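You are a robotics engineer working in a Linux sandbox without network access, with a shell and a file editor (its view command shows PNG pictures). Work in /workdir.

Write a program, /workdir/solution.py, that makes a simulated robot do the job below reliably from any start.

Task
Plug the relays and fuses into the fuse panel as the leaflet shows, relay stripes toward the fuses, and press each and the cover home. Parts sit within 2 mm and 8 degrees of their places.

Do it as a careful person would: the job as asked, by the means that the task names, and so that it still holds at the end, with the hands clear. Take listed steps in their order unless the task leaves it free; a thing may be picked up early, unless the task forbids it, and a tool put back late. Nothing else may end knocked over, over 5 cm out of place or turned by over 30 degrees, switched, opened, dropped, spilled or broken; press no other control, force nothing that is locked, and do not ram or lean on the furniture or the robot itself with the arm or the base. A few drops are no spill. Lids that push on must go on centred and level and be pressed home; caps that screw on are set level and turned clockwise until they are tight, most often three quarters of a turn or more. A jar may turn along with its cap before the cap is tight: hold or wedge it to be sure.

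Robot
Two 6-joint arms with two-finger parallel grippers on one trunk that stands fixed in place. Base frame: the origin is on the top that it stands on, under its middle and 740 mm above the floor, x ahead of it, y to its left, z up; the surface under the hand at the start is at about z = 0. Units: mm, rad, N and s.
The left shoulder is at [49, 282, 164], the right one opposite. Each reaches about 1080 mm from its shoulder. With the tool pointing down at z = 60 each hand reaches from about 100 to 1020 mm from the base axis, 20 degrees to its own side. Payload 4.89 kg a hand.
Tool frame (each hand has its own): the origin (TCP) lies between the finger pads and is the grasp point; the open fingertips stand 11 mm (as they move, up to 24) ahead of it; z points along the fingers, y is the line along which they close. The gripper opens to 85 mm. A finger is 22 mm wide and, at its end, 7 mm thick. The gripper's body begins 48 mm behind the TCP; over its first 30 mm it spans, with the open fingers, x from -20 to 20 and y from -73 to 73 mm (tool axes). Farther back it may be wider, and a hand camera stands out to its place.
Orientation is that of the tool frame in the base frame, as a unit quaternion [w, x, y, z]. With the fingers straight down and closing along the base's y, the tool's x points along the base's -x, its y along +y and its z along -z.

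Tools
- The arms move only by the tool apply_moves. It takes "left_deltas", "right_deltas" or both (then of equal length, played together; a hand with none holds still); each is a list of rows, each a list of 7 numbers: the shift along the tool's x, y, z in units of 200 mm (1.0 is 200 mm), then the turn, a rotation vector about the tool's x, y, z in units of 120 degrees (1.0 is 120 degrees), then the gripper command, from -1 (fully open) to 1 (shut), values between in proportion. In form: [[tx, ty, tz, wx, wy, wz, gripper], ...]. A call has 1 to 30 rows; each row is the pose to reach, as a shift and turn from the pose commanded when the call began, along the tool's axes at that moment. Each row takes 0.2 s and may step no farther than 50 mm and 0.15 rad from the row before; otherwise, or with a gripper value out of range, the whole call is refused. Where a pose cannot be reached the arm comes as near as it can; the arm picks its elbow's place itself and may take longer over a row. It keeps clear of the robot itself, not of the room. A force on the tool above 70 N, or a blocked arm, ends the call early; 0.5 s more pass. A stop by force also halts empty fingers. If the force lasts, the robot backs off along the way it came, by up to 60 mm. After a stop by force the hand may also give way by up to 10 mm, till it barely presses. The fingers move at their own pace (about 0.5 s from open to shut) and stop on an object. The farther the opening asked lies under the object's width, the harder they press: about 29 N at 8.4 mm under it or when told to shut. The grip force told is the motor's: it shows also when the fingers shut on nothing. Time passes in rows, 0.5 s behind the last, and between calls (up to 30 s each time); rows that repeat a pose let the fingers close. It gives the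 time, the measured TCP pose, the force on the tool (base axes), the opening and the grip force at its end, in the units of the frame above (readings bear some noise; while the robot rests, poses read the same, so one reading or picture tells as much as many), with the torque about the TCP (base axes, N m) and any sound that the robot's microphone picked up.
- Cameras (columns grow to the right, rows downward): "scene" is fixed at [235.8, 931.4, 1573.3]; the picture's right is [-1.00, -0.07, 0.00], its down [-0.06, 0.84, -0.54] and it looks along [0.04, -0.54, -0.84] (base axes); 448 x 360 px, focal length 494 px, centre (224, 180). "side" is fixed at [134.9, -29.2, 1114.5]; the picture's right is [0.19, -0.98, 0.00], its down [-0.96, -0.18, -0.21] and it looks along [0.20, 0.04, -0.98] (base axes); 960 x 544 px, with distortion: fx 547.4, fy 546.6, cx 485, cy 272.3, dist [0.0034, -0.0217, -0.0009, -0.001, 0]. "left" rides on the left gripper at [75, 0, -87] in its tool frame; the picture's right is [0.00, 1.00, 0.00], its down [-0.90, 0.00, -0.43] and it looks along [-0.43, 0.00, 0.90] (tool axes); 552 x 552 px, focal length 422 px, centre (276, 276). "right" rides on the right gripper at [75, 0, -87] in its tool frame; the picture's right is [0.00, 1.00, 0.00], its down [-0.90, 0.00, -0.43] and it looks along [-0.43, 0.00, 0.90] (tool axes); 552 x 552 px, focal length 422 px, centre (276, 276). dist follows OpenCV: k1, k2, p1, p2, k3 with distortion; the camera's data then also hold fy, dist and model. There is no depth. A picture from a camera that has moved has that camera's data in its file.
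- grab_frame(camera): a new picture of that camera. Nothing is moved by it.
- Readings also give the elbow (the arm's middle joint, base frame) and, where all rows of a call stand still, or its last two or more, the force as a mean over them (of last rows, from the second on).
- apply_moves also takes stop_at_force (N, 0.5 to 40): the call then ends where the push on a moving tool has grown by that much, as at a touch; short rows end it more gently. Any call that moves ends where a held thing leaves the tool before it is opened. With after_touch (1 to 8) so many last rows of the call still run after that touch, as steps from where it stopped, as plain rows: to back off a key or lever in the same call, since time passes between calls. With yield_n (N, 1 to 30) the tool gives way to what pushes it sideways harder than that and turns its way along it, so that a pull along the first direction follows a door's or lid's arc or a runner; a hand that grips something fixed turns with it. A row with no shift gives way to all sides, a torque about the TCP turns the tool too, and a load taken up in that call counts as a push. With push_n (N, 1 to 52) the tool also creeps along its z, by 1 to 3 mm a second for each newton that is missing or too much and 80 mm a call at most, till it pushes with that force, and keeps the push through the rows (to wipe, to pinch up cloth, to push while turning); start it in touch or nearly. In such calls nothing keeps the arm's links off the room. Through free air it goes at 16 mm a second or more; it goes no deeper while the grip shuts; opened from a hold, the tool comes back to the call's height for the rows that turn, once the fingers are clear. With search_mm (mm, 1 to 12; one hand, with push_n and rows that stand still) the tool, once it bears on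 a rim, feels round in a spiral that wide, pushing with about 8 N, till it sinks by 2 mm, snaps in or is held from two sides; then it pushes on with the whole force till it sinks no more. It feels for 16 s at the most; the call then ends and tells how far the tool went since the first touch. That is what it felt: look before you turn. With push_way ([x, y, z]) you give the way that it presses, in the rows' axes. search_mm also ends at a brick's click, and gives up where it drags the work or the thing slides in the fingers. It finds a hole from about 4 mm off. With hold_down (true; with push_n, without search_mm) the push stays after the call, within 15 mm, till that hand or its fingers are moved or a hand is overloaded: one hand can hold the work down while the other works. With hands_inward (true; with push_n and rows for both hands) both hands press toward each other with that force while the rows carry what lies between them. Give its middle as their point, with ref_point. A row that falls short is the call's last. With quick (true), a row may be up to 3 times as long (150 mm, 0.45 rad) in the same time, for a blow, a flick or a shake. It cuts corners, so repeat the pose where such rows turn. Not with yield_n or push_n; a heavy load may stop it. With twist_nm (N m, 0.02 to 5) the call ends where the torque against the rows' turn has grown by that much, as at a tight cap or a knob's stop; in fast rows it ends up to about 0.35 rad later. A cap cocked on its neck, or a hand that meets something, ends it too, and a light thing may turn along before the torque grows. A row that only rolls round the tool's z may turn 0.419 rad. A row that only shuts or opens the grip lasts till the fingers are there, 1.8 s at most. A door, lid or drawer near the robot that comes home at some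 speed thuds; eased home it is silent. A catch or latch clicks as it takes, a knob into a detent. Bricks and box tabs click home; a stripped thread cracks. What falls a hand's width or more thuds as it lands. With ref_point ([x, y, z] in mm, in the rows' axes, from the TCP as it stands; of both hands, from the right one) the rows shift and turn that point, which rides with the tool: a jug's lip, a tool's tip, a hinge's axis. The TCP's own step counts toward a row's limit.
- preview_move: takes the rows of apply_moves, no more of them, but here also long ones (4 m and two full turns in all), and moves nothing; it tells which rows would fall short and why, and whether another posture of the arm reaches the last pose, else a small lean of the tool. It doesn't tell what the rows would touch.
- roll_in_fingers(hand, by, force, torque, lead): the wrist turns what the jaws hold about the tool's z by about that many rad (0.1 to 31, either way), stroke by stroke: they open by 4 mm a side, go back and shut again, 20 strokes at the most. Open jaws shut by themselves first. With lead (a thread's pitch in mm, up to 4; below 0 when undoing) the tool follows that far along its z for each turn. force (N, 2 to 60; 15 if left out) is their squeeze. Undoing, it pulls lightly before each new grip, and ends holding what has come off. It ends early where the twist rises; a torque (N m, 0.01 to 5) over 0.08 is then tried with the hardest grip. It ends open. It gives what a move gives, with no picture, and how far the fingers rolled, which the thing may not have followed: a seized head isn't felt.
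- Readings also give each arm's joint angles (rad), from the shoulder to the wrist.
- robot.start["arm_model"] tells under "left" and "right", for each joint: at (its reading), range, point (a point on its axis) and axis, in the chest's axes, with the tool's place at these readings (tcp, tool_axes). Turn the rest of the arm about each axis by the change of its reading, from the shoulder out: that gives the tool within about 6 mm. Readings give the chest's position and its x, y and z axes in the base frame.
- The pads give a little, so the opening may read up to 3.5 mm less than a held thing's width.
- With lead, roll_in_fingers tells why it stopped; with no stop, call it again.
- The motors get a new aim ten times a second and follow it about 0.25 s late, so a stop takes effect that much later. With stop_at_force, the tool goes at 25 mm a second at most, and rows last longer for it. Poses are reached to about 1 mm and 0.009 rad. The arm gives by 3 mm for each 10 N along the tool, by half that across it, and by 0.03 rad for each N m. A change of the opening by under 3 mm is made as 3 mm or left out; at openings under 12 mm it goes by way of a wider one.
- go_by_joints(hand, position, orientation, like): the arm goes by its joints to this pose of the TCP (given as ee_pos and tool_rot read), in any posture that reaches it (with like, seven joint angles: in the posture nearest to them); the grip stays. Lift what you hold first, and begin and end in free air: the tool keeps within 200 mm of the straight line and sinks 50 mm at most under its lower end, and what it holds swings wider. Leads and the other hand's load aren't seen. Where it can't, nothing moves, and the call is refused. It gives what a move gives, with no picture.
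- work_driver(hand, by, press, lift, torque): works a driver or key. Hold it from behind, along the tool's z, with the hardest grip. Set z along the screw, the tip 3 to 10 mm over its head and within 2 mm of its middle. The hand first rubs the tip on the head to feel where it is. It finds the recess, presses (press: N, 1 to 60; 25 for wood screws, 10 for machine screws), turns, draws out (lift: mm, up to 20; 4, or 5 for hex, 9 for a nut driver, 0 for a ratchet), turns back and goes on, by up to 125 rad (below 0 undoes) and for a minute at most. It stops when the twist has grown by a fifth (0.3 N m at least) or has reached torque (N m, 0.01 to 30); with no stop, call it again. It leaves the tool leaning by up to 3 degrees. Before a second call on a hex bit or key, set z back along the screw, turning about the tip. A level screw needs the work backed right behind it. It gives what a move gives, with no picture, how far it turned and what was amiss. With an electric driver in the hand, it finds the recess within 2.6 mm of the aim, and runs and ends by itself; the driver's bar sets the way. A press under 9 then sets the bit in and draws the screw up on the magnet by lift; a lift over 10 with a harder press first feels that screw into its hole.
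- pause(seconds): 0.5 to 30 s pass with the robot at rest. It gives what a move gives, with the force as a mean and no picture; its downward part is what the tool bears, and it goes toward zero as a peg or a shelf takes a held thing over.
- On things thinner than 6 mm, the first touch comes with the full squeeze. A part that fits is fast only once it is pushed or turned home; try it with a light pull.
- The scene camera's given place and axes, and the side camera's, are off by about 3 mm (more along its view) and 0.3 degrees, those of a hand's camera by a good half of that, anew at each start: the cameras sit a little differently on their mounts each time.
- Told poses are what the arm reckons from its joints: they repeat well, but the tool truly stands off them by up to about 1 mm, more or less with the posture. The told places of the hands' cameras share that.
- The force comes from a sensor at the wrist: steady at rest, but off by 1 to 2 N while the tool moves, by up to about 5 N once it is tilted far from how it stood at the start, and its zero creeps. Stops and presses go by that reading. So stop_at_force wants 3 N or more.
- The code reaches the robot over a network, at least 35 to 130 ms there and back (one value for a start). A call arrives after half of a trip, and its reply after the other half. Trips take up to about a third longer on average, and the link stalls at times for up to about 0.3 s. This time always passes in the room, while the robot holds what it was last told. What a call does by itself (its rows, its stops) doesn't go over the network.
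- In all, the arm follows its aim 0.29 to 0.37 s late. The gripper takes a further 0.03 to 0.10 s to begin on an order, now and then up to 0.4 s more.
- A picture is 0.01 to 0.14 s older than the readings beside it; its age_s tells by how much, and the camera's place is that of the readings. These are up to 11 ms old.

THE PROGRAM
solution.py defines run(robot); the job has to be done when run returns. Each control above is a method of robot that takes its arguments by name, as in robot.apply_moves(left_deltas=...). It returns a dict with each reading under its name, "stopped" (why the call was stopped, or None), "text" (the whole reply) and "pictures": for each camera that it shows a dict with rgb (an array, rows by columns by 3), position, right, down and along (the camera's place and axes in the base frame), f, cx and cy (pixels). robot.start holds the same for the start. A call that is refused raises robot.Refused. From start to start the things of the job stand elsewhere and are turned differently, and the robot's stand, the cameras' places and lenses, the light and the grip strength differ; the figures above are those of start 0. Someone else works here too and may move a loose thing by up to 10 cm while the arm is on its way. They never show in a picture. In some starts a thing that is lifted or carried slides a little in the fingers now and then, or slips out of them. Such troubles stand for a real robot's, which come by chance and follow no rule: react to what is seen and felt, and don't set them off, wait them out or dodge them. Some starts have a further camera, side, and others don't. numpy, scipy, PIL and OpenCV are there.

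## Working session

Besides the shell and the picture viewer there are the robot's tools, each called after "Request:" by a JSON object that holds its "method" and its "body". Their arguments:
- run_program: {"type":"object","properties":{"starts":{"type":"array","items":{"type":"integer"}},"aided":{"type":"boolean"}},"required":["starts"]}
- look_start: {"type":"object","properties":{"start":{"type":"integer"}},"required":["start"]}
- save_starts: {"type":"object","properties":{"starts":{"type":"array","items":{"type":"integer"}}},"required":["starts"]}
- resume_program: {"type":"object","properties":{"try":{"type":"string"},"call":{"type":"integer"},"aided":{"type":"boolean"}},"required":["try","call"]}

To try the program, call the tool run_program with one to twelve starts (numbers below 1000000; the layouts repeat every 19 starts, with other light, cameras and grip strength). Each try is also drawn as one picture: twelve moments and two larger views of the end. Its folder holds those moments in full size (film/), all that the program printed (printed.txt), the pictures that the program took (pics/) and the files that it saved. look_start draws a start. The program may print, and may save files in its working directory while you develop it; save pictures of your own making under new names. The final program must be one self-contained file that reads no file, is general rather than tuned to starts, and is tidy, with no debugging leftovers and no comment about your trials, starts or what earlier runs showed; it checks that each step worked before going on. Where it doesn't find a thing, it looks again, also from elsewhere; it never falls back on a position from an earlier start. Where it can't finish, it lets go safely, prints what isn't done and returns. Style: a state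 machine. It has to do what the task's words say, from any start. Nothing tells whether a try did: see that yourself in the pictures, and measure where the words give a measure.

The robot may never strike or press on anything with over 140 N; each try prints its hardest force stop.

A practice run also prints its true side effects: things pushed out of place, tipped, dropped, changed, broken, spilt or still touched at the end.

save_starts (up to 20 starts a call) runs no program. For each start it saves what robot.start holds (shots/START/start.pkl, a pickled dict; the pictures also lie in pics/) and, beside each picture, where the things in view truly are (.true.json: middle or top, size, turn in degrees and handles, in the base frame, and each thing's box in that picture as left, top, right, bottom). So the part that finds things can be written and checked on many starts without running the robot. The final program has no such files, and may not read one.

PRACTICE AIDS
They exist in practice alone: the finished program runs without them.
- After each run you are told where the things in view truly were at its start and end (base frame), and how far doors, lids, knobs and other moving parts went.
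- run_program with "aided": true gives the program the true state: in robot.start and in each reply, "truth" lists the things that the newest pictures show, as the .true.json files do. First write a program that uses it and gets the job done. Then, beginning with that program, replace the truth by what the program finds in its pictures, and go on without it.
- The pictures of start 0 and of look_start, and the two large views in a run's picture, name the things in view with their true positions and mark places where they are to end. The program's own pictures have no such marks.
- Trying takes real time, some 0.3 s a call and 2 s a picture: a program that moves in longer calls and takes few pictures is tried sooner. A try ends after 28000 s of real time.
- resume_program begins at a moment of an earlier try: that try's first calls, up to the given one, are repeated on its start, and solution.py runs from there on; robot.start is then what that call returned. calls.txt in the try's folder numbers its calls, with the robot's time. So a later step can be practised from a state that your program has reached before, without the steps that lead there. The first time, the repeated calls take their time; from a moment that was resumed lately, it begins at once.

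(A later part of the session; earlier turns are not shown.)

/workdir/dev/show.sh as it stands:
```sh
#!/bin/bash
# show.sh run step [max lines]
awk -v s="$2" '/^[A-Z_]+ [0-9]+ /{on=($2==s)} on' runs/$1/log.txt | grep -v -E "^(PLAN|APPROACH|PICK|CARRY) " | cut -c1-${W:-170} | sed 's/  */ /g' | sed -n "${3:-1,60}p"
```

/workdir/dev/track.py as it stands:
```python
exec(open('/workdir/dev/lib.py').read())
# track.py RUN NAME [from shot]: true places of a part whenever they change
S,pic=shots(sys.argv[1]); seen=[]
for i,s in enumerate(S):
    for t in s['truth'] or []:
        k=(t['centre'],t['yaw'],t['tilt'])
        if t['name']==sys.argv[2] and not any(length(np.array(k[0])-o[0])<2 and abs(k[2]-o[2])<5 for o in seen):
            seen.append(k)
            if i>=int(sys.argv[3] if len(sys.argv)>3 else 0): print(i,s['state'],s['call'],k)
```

```bash
cd /workdir; export OMP_NUM_THREADS=1; python dev/track.py 038_start234 "red fuse"; python dev/track.py 038_start234 "green fuse"; W=150 dev/show.sh 038_start234 11 1,200 | grep -vE "^(DRAG|LOCATE)|stock" | head -44 | cut -c1-130
```

```text
0 FIND_PANEL 9 ([313.0, -390.0, 4.0], 177.0, 88)
245 PICK 1261 ([312.0, -388.0, 4.0], -160.0, 88)
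246 SURVEY 1270 ([222.0, -86.0, 30.0], -80.0, 88)
265 LOCATE 1336 ([220.0, -87.0, 30.0], -80.0, 88)
285 LOCATE 1407 ([211.0, -88.0, 30.0], -75.0, 88)
291 LOCATE 1437 ([202.0, -84.0, 30.0], -43.0, 88)
297 LOCATE 1465 ([191.0, -92.0, 30.0], -47.0, 88)
0 FIND_PANEL 9 ([378.0, -337.0, 4.0], -71.0, 88)
0 FIND_PANEL 9 ([321.0, -290.0, 4.0], 146.0, 88)
170 CARRY 835 ([190.0, -15.0, 66.0], -90.0, 3)
171 PRESS 847 ([190.0, -15.0, 36.0], -90.0, 0)
172 LOCATE 853 ([190.0, -15.0, 31.0], -90.0, 0)
176 CARRY 874 ([190.0, -96.0, 71.0], 90.0, 0)
177 PRESS 886 ([190.0, -96.0, 35.0], 90.0, 0)
178 LOCATE 892 ([190.0, -96.0, 31.0], 90.0, 0)
265 LOCATE 1336 ([186.0, -97.0, 36.0], 91.0, 18)
285 LOCATE 1407 ([186.0, -100.0, 37.0], 92.0, 24)
291 LOCATE 1437 ([178.0, -108.0, 39.0], 94.0, 56)
297 LOCATE 1465 ([169.0, -113.0, 40.0], 158.0, 88)
 go FAILED left [ 338.6 -388.7 76.9] at [ 189.7 -204.3 101.1]
 go FAILED left [ 337.4 -381.7 76.9] at [ 189.7 -204.3 101.1]
 examine pic 242 [ 318.5 -389.2 4.2] z [10. -0. 0.] ev 0.87 True
 examine pic 243 [ 318.5 -388.9 4.2] z [10. -0. 0.] ev 0.81 True
 move right plug lean 48 open 45.1 merit 1.86 to [190.1 -68.8 48. ]
 refit pic 244 [-0.7 -0.3 0. ] 0.3deg ev 0.83
 INDUCED drop at [204. -81. 140.]
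 go FAILED right [190.2 -48.4 98.1] at [199.6 -69.5 141.1]
SURVEY 11 #1267 t2477 r1597
 examine pic 260 [222.2 -79.7 30.2] z [-2. 10. 0.] ev 0.87 False
 examine pic 261 [222.1 -79.8 30.2] z [-2. 10. 0.] ev 0.78 False
 examine pic 262 [222. -79.8 30.2] z [-2. 10. 0.] ev 0.76 False
 examine pic 263 [222.1 -79.8 30.2] z [-2. 10. 0.] ev 0.75 False
 move left drag lean 36 open 0.0 merit 0.00 to [ 62.6 -96.7 30.6]
 refit pic 264 [0.3 0.4 0. ] 0.6deg ev 0.86
 #1331 l [225.7 -83.3 60.4] F [ 0. -1.1 2.2] gap 0.0 3.5 stop 
 #1332 l [ 67.4 -110.9 50.2] F [-0.7 -0.8 1.1] gap 0.0 5 
 examine pic 265 [ 92.4 -111.3 24.6] z [-3. -2. 9.] ev 0.15 True
SURVEY 11 #1336 t2620 r1730
 examine pic 280 [219.5 -81. 30.2] z [ 2. -10. 0.] ev 0.85 False
 examine pic 281 [219.4 -80.8 30.2] z [ 2. -10. 0.] ev 0.78 False
 examine pic 282 [219.3 -80.7 32.6] z [ 2. -10. 2.] ev 0.80 False
 examine pic 283 [219.3 -80.5 30.2] z [ 2. -10. 0.] ev 0.76 False
 move right drag lean 18 open 0.0 merit 0.00 to [ 63.6 -119.1 30.6]
 refit pic 284 [0.4 0.9 0. ] 3.1deg ev 0.78
 #1399 r [217.3 -78.1 60. ] F [1.8 0.1 1.2] gap 0.0 3.5 stop 
 #1400 r [ 60.1 -106.2 29.3] F [ 2.1 -0.5 -0.8] gap 0.0 5 
 examine pic 285 [ 110.5 -109.5 25.3] z [-0. 3. 10.] ev 0.17 True
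 examine pic 286 [210.8 -80.8 30.2] z [-3. 10. 0.] ev 0.83 False
 examine pic 287 [210.6 -80.7 30.2] z [-2. 10. 0.] ev 0.76 False
 examine pic 288 [210.8 -81. 30.2] z [-3. 10. 0.] ev 0.75 False
 examine pic 289 [210.7 -81. 30.2] z [-3. 10. 0.] ev 0.71 False
 move right drag lean 0 open 0.0 merit 0.00 to [ 50.3 -98.2 30.6]
 refit pic 290 [-0.7 -0.5 0. ] 0.3deg ev 0.78
 #1428 r [210.8 -80.5 58.7] F [1.2 0. 0.9] gap 0.0 3.5 stop 
 #1429 r [ 53.5 -109.2 32. ] F [ 1.1 0. -0.3] gap 0.0 5 heard: pop
 examine pic 291 [ 102.7 -101.1 22.1] z [-2. 2. 9.] ev 0.18 True
 examine pic 292 [198.6 -79. 30.2] z [ 7. -7. 0.] ev 0.82 False
 examine pic 293 [198.5 -78.9 30.2] z [ 7. -7. 0.] ev 0.79 False
 examine pic 294 [198.7 -79.1 30.2] z [-7. 7. 0.] ev 0.77 False
 examine pic 295 [198.6 -79. 30.2] z [-7. 7. 0.] ev 0.76 False
 move left drag lean 18 open 0.0 merit 0.00 to [ 103.9 -121.5 30.6]
 refit pic 296 [-0.9 -0. 0. ] 3.2deg ev 0.81
 #1457 l [197. -77.3 60.5] F [-0.9 -0.4 2.2] gap 0.0 3.5 stop 
```

```bash
cd /workdir; ls; wc -l src/*; cat build.sh; ls runs 2>/dev/null | tail -20
```

```text
build.sh
dev
pics
runs
shots
solution.py
src
start0
work
   137 src/a_geometry.py
   101 src/b_things.py
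   245 src/c_body.py
    91 src/d_arm.py
   193 src/e_picture.py
   163 src/f_fit.py
   339 src/g_find.py
   261 src/h_plan.py
   137 src/i_rig.py
   470 src/j_job.py
  2137 total
#!/bin/bash
# usage: build.sh [extra dev files]  -> solution.py
cd /workdir
cat src/[a-z]_*.py "$@" > solution.py
python3 -c "import ast;ast.parse(open('/workdir/solution.py').read())"
029_start222
030_start222
031_start222
032_start222
033_start222
034_start222
035_start222
036_start222
037_start224
037_start225
037_start226
037_start227
037_start228
037_start229
038_start230
038_start231
038_start232
038_start233
038_start234
038_start235
```

```bash
cd /workdir; cat src/a_geometry.py src/b_things.py src/c_body.py
```

```text
"""Plugs the relays and fuses into the fuse panel, presses each home and fits the cover.

Lengths are in mm, angles in rad, forces in N. Poses are 4 x 4 matrices in the base frame;
most helpers also take stacks of them.
"""
import enum
import itertools
import math
from dataclasses import dataclass

import cv2
import numpy as np
from scipy import ndimage
from scipy.optimize import least_squares
from scipy.spatial.transform import Rotation

# --------------------------------------------------------------------------------------
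# Geometry
# --------------------------------------------------------------------------------------

X, Y, Z = np.eye(3)
DEG = math.pi / 180
CORNERS = np.array(list(itertools.product((-1.0, 1.0), repeat=3)))


def length(v):
    return np.linalg.norm(v, axis=-1)


def unit(v):
    return v / np.maximum(length(v), 1e-9)[..., None]


def dot(a, b):
    return np.sum(a * b, axis=-1)


def pose_of(axes=np.eye(3), origin=(0.0, 0.0, 0.0)):
    axes, origin = np.asarray(axes, float), np.asarray(origin, float)
    pose = np.zeros(np.broadcast_shapes(axes.shape[:-2], origin.shape[:-1]) + (4, 4))
    pose[..., :3, :3], pose[..., :3, 3], pose[..., 3, 3] = axes, origin, 1.0
    return pose


def shift(offset):
    return pose_of(origin=offset)


def turn(axis, angle=1.0):
    """The turn about an axis through the origin, by the angle times the axis' length."""
    vector = np.asarray(angle, float)[..., None] * axis
    axes = Rotation.from_rotvec(vector.reshape(-1, 3)).as_matrix()
    return pose_of(axes.reshape(vector.shape + (3,)))


def turn_vector(pose):
    axes = pose[..., :3, :3]
    return Rotation.from_matrix(axes.reshape(-1, 3, 3)).as_rotvec().reshape(axes.shape[:-1])


def frame(x, z, origin=(0.0, 0.0, 0.0)):
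    x, z = np.broadcast_arrays(x, z)
    return pose_of(np.stack([x, np.cross(z, x), z], axis=-1), origin)


def inverse(pose):
    axes = np.swapaxes(pose[..., :3, :3], -1, -2)
    return pose_of(axes, -(axes @ pose[..., :3, 3:])[..., 0])


def placed(pose, points):
    """Points (n, 3) given in a frame, as seen from outside it."""
    return points @ np.swapaxes(pose[..., :3, :3], -1, -2) + pose[..., None, :3, 3]


def origin_of(pose):
    return pose[..., :3, 3]


def raised(pose, height):
    return shift(np.asarray(height, float)[..., None] * Z) @ pose


def upright(x, y, yaw, z=0.0):
    return shift(np.stack(np.broadcast_arrays(x, y, z), axis=-1)) @ turn(Z, yaw)


def heading(v):
    return np.arctan2(v[..., 1], v[..., 0])


def between(start, goal, shares):
    """Poses on the straight way from start to goal."""
    shares = np.asarray(shares, float)
    poses = start @ turn(turn_vector(inverse(start) @ goal), shares)
    poses[..., :3, 3] = origin_of(start) + shares[..., None] * (origin_of(goal) - origin_of(start))
    return poses


def apart(a, b):
    """The distance and the angle between two poses."""
    step = inverse(a) @ b
    return length(origin_of(step)), length(turn_vector(step))


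def nudged(pose, twist):
    """The pose after a small shift and turn (six numbers) in its own axes."""
    twist = np.asarray(twist, float)
    return pose @ shift(twist[..., :3]) @ turn(twist[..., 3:])


def grid(*ranges):
    return np.array(list(itertools.product(*ranges)), float)


@dataclass
class Box:
    pose: np.ndarray
    half: np.ndarray

    @classmethod
    def spanning(cls, low, high):
        low, high = np.array(low, float), np.array(high, float)
        return cls(shift((low + high) / 2), (high - low) / 2)

    def moved(self, pose):
        return Box(pose @ self.pose, self.half)

    def corners(self):
        return placed(self.pose, CORNERS * self.half)

    def distance(self, points):
        """How far points lie outside the box; below zero inside it."""
        excess = np.abs((points - origin_of(self.pose)) @ self.pose[:3, :3]) - self.half
        return length(np.maximum(excess, 0)) + np.minimum(excess.max(axis=-1), 0)


# --------------------------------------------------------------------------------------
# The things of the job
# --------------------------------------------------------------------------------------

# The panel's frame lies in its top face, x from the fuse row toward the relay row. A part's
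# frame lies in the middle of its top face and is parallel to the panel's once it is plugged
# in. The other things have theirs on the table, under their middle. The table is given in the
# panel's frame, the wall in the leaflet's.
PANEL_TOP = 26.0
PIN_LENGTH = 11.0
FUSE_ROW, FUSE_PITCH, FUSE_HEIGHT = -30.0, 27.0, 22.0
RELAY_ROW, RELAY_PITCH, RELAY_HEIGHT = 34.0, 48.0, 27.6
COVER_HEIGHT = 28.0
ON_LEAFLET = shift((-96, 0, 0)) @ turn(Y, -60 * DEG)
LEAFLET_BOARD = Box.spanning((0, -210, -2), (306, 210, 0)).moved(ON_LEAFLET)
TABLE = Box.spanning((-420, -610, -200), (430, 610, -PANEL_TOP))
GROUND = Box.spanning((-2000, -2000, -200), (2000, 2000, 0))
WALL = Box.spanning((115, -2000, 0), (600, 2000, 2000))

SHAPES = {
    "fuse": [Box.spanning((-14.4, -4.2, -22), (14.4, 4.2, 0)),
             Box.spanning((-12.2, -1.5, -33), (12.2, 1.5, -22))],
    "relay": [Box.spanning((-14.15, -14.15, -27.6), (14.15, 14.15, 0)),
              Box.spanning((-11, -9, -38.6), (9, 9, -27.6))],
    "cover": [Box.spanning((-21, -114, 0), (21, 114, COVER_HEIGHT))],
    "panel": [Box.spanning((-64, -124, -PANEL_TOP), (58, 124, 0)),
              Box.spanning((-65.5, -125.5, -PANEL_TOP), (59.5, 125.5, -12)),
              Box.spanning((-14, -142, -PANEL_TOP), (14, 142, -16)),
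              Box.spanning((58, 76, -PANEL_TOP), (74, 100, 0))]
             + [Box.spanning((-45, y - 2.5, 0), (-15, y + 2.5, 8)) for y in (-109, 109)],
    "relay block": [Box.spanning((-60, -85, 0), (60, 85, 21))],
    "fuse block": [Box.spanning((-60, -78, 0), (60, 78, 21))],
    "leaflet": [Box.spanning((0, -210, -150), (306, 210, 0)).moved(ON_LEAFLET),
                Box.spanning((-97, -212, 0), (97, 212, 3))],
}
# A part at rest: how it is turned, and how high the middle of its body is above the support.
LYING = {"fuse": (turn(X, 88 * DEG), 4.2), "relay": (turn(X, 90 * DEG), 14.0), "cover": (np.eye(4), 14.0)}
ON_ITS_PINS = (np.eye(4), 24.8)
STANDING = {"fuse": [(turn(Y, 90 * DEG), 14.2), (turn(X, 180 * DEG), 11.0)],
            "relay": [(turn(X, 180 * DEG), 13.8), ON_ITS_PINS],
            "cover": [(turn(Y, 90 * DEG), 21.0)]}
COVER_ON_END = [(turn(X, side * 90 * DEG), 114.0) for side in (-1, 1)]

# The leaflet's steps in their order: kind, colour and socket, counted from the left.
STEPS = [("relay", "black", 0), ("relay", "black", 2), ("relay", "blue", 1), ("relay", "blue", 4),
         ("relay", "white", 3), ("fuse", "yellow", 1), ("fuse", "yellow", 6), ("fuse", "green", 0),
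         ("fuse", "green", 3), ("fuse", "orange", 4), ("fuse", "orange", 7), ("fuse", "red", 2),
         ("fuse", "blue", 5)]


def home_on_panel(kind, socket):
    """The pose, in the panel's frame, of a part or the cover that is pressed home."""
    if kind == "fuse":
        return shift((FUSE_ROW, (3.5 - socket) * FUSE_PITCH, FUSE_HEIGHT))
    if kind == "relay":
        return shift((RELAY_ROW, (2 - socket) * RELAY_PITCH, RELAY_HEIGHT))
    return shift((FUSE_ROW, 0, 0))


@dataclass(eq=False)
class Thing:
    kind: str
    pose: np.ndarray
    colour: str = ""
    facing_known: bool = False

    @property
    def name(self):
        return f"{self.colour} {self.kind}".strip()

    def boxes(self):
        return [box.moved(self.pose) for box in SHAPES[self.kind]]

    @property
    def centre(self):
        """The middle of its body."""
        return origin_of(self.pose @ SHAPES[self.kind][0].pose)


def at_rest(kind, attitude, x, y, yaw, floor=0.0):
    """Poses of a part that rests in an attitude with its middle over these places."""
    tilt, height = attitude
    return upright(x, y, yaw, floor + height) @ tilt @ inverse(SHAPES[kind][0].pose)


def floor_under(point, things):
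    """The height of the flat top that lies under a point."""
    tops = [box.corners()[:, 2].max() for thing in things if thing.kind not in ("fuse", "relay", "leaflet")
            for box in thing.boxes()[:1] if box.distance(np.array([*point[:2], box.pose[2, 3]])) < 0]
    return max(tops, default=0.0)


def outline_points(kind):
    """Points on a thing's surface, in its frame, that stand for it in collision checks."""
    points = []
    for box in SHAPES[kind]:
        ranges = [np.linspace(-h, h, 2 + int(h // 10)) for h in box.half]
        points.append(placed(box.pose, grid(*ranges)))
    return np.vstack(points)


# --------------------------------------------------------------------------------------
# The robot's body: kinematics and room to move
# --------------------------------------------------------------------------------------

UPPER_ARM, FOREARM, WRIST_SIDEWAYS, WRIST_AHEAD, WRIST_TO_TCP = 425.0, 392.2, 133.3, 99.7, 242.0
FINGERS_DOWN = np.diag([-1.0, 1.0, -1.0, 1.0])
CAMERA_PITCH = 25.5 * DEG
CAMERA_ON_TOOL = shift((75, 0, -87)) @ turn(Y, -CAMERA_PITCH) @ turn(Z, 90 * DEG)
WIDE_OPEN = 85.0
PAD_HALF_WIDTH = 11.0
# Distance behind the fingertip, and the finger's thickness and half width there.
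FINGER_PROFILE = [(0, 7.5, 11), (3, 8.5, 11), (6, 10, 11), (12, 12.5, 11), (19, 15, 11),
                  (26, 18.5, 11), (36, 25, 14), (47, 33, 19)]
POST = [Box.spanning((-44, -44, 0), (44, 44, 70)), Box.spanning((-95, -34, 60), (38, 34, 110)),
        Box.spanning((-20, -25, 84), (77, 25, 114)), Box.spanning((-500, -25, 100), (25, 25, 1200))]
# Joint angles that keep an idle arm high and its shoulder turned one of three ways.
PARKINGS = [np.array([swing, -0.15, 1.2, 1.05, math.pi / 2, 0.0]) for swing in (-0.6, -1.4, 0.15)]


def fingertip(gap):
    """How far the fingertips stand ahead of the TCP at this opening."""
    return math.sqrt(57.5 ** 2 - (gap / 2 - 5.7) ** 2) - 33.7


def finger_points(gap):
    rows = [(across * half, side * (gap / 2 + depth), fingertip(gap) - back)
            for back, thickness, half in FINGER_PROFILE for depth in (0, thickness)
            for across in (-1, -0.5, 0, 0.5, 1) for side in (-1, 1)
            if (back < (30 if depth else 10) or across in (-1, 0, 1)) and (depth or back < 40)]
    return np.array(rows)


def hand_spheres(gap):
    """The gripper behind its fingers as spheres (x, y, z, radius) in the tool's frame."""
    rows = [(0, y, -62, 22) for y in (-54, -27, 0, 27, 54)]
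    rows += [(0, side * (gap / 2 + 15), -40, 19) for side in (-1, 1)]
    rows += [(0, 0, z, 40) for z in (-100, -125, -150)]
    rows += [(50, 0, -112, 18)] + [(x, y, -98, 21) for x in (72, 90) for y in (-10, 10)]
    rows += [(-45, y, z, 13) for y in (-10, 10) for z in (-88, -108)]
    return np.array(rows, float)


def sphere_gaps(a, b):
    """The least gap between two sets of spheres, for each entry of the stack."""
    first, second = a[..., :3], b[..., :3]
    squares = (dot(first, first)[..., :, None] + dot(second, second)[..., None, :]
               - 2 * first @ np.swapaxes(second, -1, -2))
    return (np.sqrt(np.maximum(squares, 0)) - a[..., :, None, 3] - b[..., None, :, 3]).min(axis=(-2, -1))


class Chain:
    """The six joints of one arm."""

    def __init__(self, name, start):
        model = start["arm_model"][name]
        self.side = 1.0 if name == "left" else -1.0
        self.base = np.array(start["chest position"]) + model["point"][0]
        self.limits = np.delete(np.array(model["range"]), 2, axis=0)

    def links(self, q):
        """The elbow, the wrist's root, the sideways axis, the wrist's axis and the tool's pose."""
        swing = turn(Z, -self.side * q[..., 0])
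        ahead, sideways = swing[..., :3, 0], -self.side * swing[..., :3, 1]
        slopes = np.cumsum(q[..., 1:3], axis=-1)[..., None]
        limbs = np.sin(slopes) * ahead[..., None, :] + np.cos(slopes) * Z
        elbow = self.base + UPPER_ARM * limbs[..., 0, :]
        root = elbow + FOREARM * limbs[..., 1, :]
        wrist = swing @ turn(Y, q[..., 1] + q[..., 2] - q[..., 3])
        tool = (wrist @ turn(X, self.side * (q[..., 4] - math.pi / 2))
                @ turn(Z, self.side * q[..., 5]) @ FINGERS_DOWN)
        tool[..., :3, 3] = (root + WRIST_SIDEWAYS * sideways + WRIST_AHEAD * wrist[..., :3, 0]
                            + WRIST_TO_TCP * tool[..., :3, 2])
        return elbow, root, sideways, wrist[..., :3, 0], tool

    def tool(self, q):
        return self.links(q)[-1]

    def solve(self, tool):
        """Joint angles for tool poses, and whether each is within comfortable reach."""
        along = tool[..., :3, 2]
        centre = origin_of(tool) - WRIST_TO_TCP * along - self.base
        radius = length(centre[..., :2])
        yaw = heading(centre) + self.side * np.arcsin(np.minimum(WRIST_SIDEWAYS / radius, 1))
        swing = turn(Z, yaw)
        ahead, left = swing[..., :3, 0], swing[..., :3, 1]
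        axis = unit(np.cross(along, left))
        pitch = np.arctan2(-axis[..., 2], dot(axis, ahead))
        root = centre - WRIST_AHEAD * axis
        out, up = dot(root, ahead), root[..., 2]
        cosine = (out ** 2 + up ** 2 - UPPER_ARM ** 2 - FOREARM ** 2) / (2 * UPPER_ARM * FOREARM)
        bend = np.arccos(np.clip(cosine, -1, 1))
        lean = np.arctan2(out, up) - np.arctan2(FOREARM * np.sin(bend), UPPER_ARM + FOREARM * np.cos(bend))
        tip = np.arccos(np.clip(-self.side * dot(along, left), -1, 1))
        rest = inverse(swing @ turn(Y, pitch) @ turn(X, self.side * (tip - math.pi / 2))) @ tool @ FINGERS_DOWN
        q = np.stack([-self.side * yaw, lean, bend, lean + bend - pitch, tip,
                      self.side * heading(rest[..., :3, 0])], axis=-1)
        inside = (q > self.limits[:, 0] + 0.06) & (q < self.limits[:, 1] - 0.06)
        return q, inside.all(axis=-1) & (radius > 175) & (np.abs(bend - 1.55) < 1.2) & (np.sin(tip) > 0.3)

    def foot(self):
        return np.array([(*self.base[:2], z, r) for z, r in ((20, 78), (100, 63), (180, 63))])

    def spheres(self, q, gap):
        """The shoulder with the upper arm, the forearm, the wrist and the hand, as spheres."""
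        elbow, root, sideways, axis, tool = self.links(q)
        base = np.broadcast_to(self.base, elbow.shape)
        corner = root + WRIST_SIDEWAYS * sideways
        centre, along = corner + WRIST_AHEAD * axis, tool[..., :3, 2]

        def rod(start, end, count, radius):
            centres = np.moveaxis(np.linspace(start, end, count), 0, -2)
            return np.concatenate([centres, np.full(centres.shape[:-1] + (1,), radius)], axis=-1)

        upper = [rod(base + 90 * sideways, base + 155 * sideways, 2, 64),
                 rod(base + 138 * sideways, elbow + 138 * sideways, 8, 57)]
        fore = [rod(elbow + 15 * sideways, elbow + 155 * sideways, 3, 64),
                rod(elbow, root + 26 * unit(root - elbow), 8, 46)]
        wrist = [rod(root - 28 * sideways, corner, 5, 46), rod(corner - 32 * axis, centre, 4, 47),
                 rod(centre - 28 * along, centre + 70 * along, 3, 46)]
        hand = hand_spheres(gap)
        radii = np.broadcast_to(hand[:, 3:], elbow.shape[:-1] + hand[:, 3:].shape)
        hand = [placed(tool, hand[:, :3]), radii]
        return [np.concatenate(group, axis=-2) for group in (upper, fore, wrist)] + [np.concatenate(hand, -1)]

    def whole(self, q, gap):
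        """All that moves, fingers included, as one set of spheres."""
        tool = self.tool(q)
        tips = placed(tool, grid([0], (-gap / 2 - 8, gap / 2 + 8), (-15, 10)))
        tips = np.concatenate([tips, np.full(tips.shape[:-1] + (1,), 18.0)], axis=-1)
        return np.concatenate(self.spheres(q, gap) + [tips], axis=-2)


@dataclass
class Room:
    """What an arm has to keep clear of: boxes, and the other arm in one of some postures."""
    boxes: list
    postures: list
    self_margin: float

    HAND_MARGIN, ARM_MARGIN = 2.0, 10.0

    def clearance(self, chain, tools, gap, load=None, on_table=False):
        """The room to spare at each tool pose, far below zero where it is out of reach.

        The load is given as points in the tool's frame. With on_table, the fingers and the
        load may come right down to the table.
        """
        q, reached = chain.solve(tools)
        spare = np.full(reached.shape, -1000.0)
        if not reached.any():
            return spare
        q, tools = q[reached], tools[reached]
        upper, fore, wrist, hand = chain.spheres(q, gap)
        fine = finger_points(gap) if load is None else np.vstack([finger_points(gap), load])
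        points = placed(tools, fine)
        arm = np.concatenate([upper, fore, wrist], axis=-2)
        lowest = points[..., 2].min(axis=-1)
        least = np.where(lowest > -0.5, 100.0, lowest) if on_table else lowest
        for spheres, margin in ((hand, self.HAND_MARGIN), (arm, self.ARM_MARGIN)):
            least = np.minimum(least, (spheres[..., 2] - spheres[..., 3]).min(axis=-1) - margin)
        reach = length(fine).max()
        for box in POST + self.boxes:
            distance = box.distance(origin_of(tools))
            near = distance < reach + 40
            if near.any():
                least[near] = np.minimum(least[near], box.distance(points[near]).min(axis=-1))
            for spheres, margin, extent in ((hand, self.HAND_MARGIN, 230), (arm, self.ARM_MARGIN, 2000)):
                near = (distance < extent) & ((spheres[..., 2] - spheres[..., 3]).min(axis=-1)
                                              < box.corners()[:, 2].max() + 40)
                if near.any():
                    gaps = box.distance(spheres[near, :, :3]) - spheres[near, :, 3]
                    least[near] = np.minimum(least[near], gaps.min(axis=-1) - margin)
        tips = np.concatenate([points[:, ::7], np.zeros(points[:, ::7].shape[:-1] + (1,))], axis=-1)
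        grip = np.concatenate([hand, tips], axis=-2)
        ends = np.concatenate([grip, wrist], axis=-2)
        clear = least > -5
        grip, ends, whole = grip[clear], ends[clear], np.concatenate([grip, arm], axis=-2)[clear]
        others = np.max([sphere_gaps(whole, posture) for posture in self.postures], axis=0)
        gaps = [sphere_gaps(ends, upper[clear]), sphere_gaps(ends, chain.foot()), sphere_gaps(grip, fore[clear]),
                others + 0.25 * self.self_margin]
        posts = [(box.distance(whole[..., :3]) - whole[..., 3]).min(axis=-1) - 0.4 * self.self_margin for box in POST]
        least[clear] = np.min([least[clear], *posts, np.min(gaps, axis=0) - self.self_margin], axis=0)
        spare[reached] = least
        return spare

    def route(self, chain, start, goal, gap, load=None):
        """A dense path of tool poses from start to goal that stays as low as it can, or None."""
        ends = np.array([start, goal])
        spares = self.clearance(chain, ends, gap, load)
        if spares[1] < 0:
            return None

        def leg(*choices):
            """The first free path through one of these lists of stops."""
            for stops, straight in itertools.product(choices, (True, False)):
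                path = np.concatenate([sweep(chain, a, b, straight) for a, b in zip(stops, stops[1:])])
                # The margin grows from what the ends leave to its full size.
                away = length((origin_of(path)[:, None] - origin_of(ends))[..., :2])
                margins = np.minimum((spares - 1 + 0.08 * away).min(axis=1), 12)
                if (all((self.clearance(chain, path[::step], gap, load) >= margins[::step]).all() for step in (8, 1))
                        and np.abs(np.diff(chain.solve(path)[0], axis=0)).max() < 0.4):
                    return list(path)
            return []

        for lift in (0, 20, 45, 80, 140, 220, 350):
            path = leg([start, raised(start, lift), raised(goal, lift), goal])
            if path:
            stops = waypoints(chain, ends, min(ends[:, 2, 3].min(), 250) + lift)
            for stop in stops[self.clearance(chain, stops, gap, load) > 15][:6 * (lift > 20)]:
                there = leg([start, raised(start, max(stop[2, 3] - start[2, 3], 0)), stop], [start, stop])
                back = there and leg([stop, raised(goal, max(stop[2, 3] - goal[2, 3], 0)), goal], [stop, goal])
                if back:
                    return np.array(there + back)
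        return None


def waypoints(chain, ends, height):
    """Poses with the fingers down in the open middle of the table, those nearest to the way first."""
    joints = chain.solve(ends)[0]
    stops = shift(grid((200, 300, 400, 500), chain.side * np.array([-60, 60, 180, 300]), [height])) @ FINGERS_DOWN
    stops = stops @ turn(Z, chain.side * (joints[:, 5].mean() - chain.solve(stops)[0][:, 5]))
    return stops[np.argsort(length(chain.solve(stops)[0][:, None] - joints).sum(axis=1))]


def sweep(chain, start, goal, straight):
    """Poses that turn as the joints would, along a line or along the joints' own arc."""
    ends = chain.solve(np.array([start, goal]))[0]
    count = 2 + int(max(apart(start, goal)[0] / 12, np.abs(ends[1] - ends[0]).sum() / 0.05))
    poses = chain.tool(np.linspace(*ends, count))
    line = np.linspace(origin_of(start), origin_of(goal), count)
    kept = slice(0, 3) if straight else slice(2, 3)
    poses[:, kept, 3] = line[:, kept]
    poses[0], poses[-1] = start, goal
    return poses


def view_poses(target, distance, tilts, bearings):
    """Tool poses whose camera looks at the target, tilted from straight down toward a bearing."""
    tilt, bearing = grid(tilts, bearings).T
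    tools = turn(Z, bearing) @ turn(Y, CAMERA_PITCH - tilt) @ FINGERS_DOWN
    cameras = tools @ CAMERA_ON_TOOL
    return shift(target - distance * cameras[:, :3, 2] - origin_of(cameras)) @ tools
```

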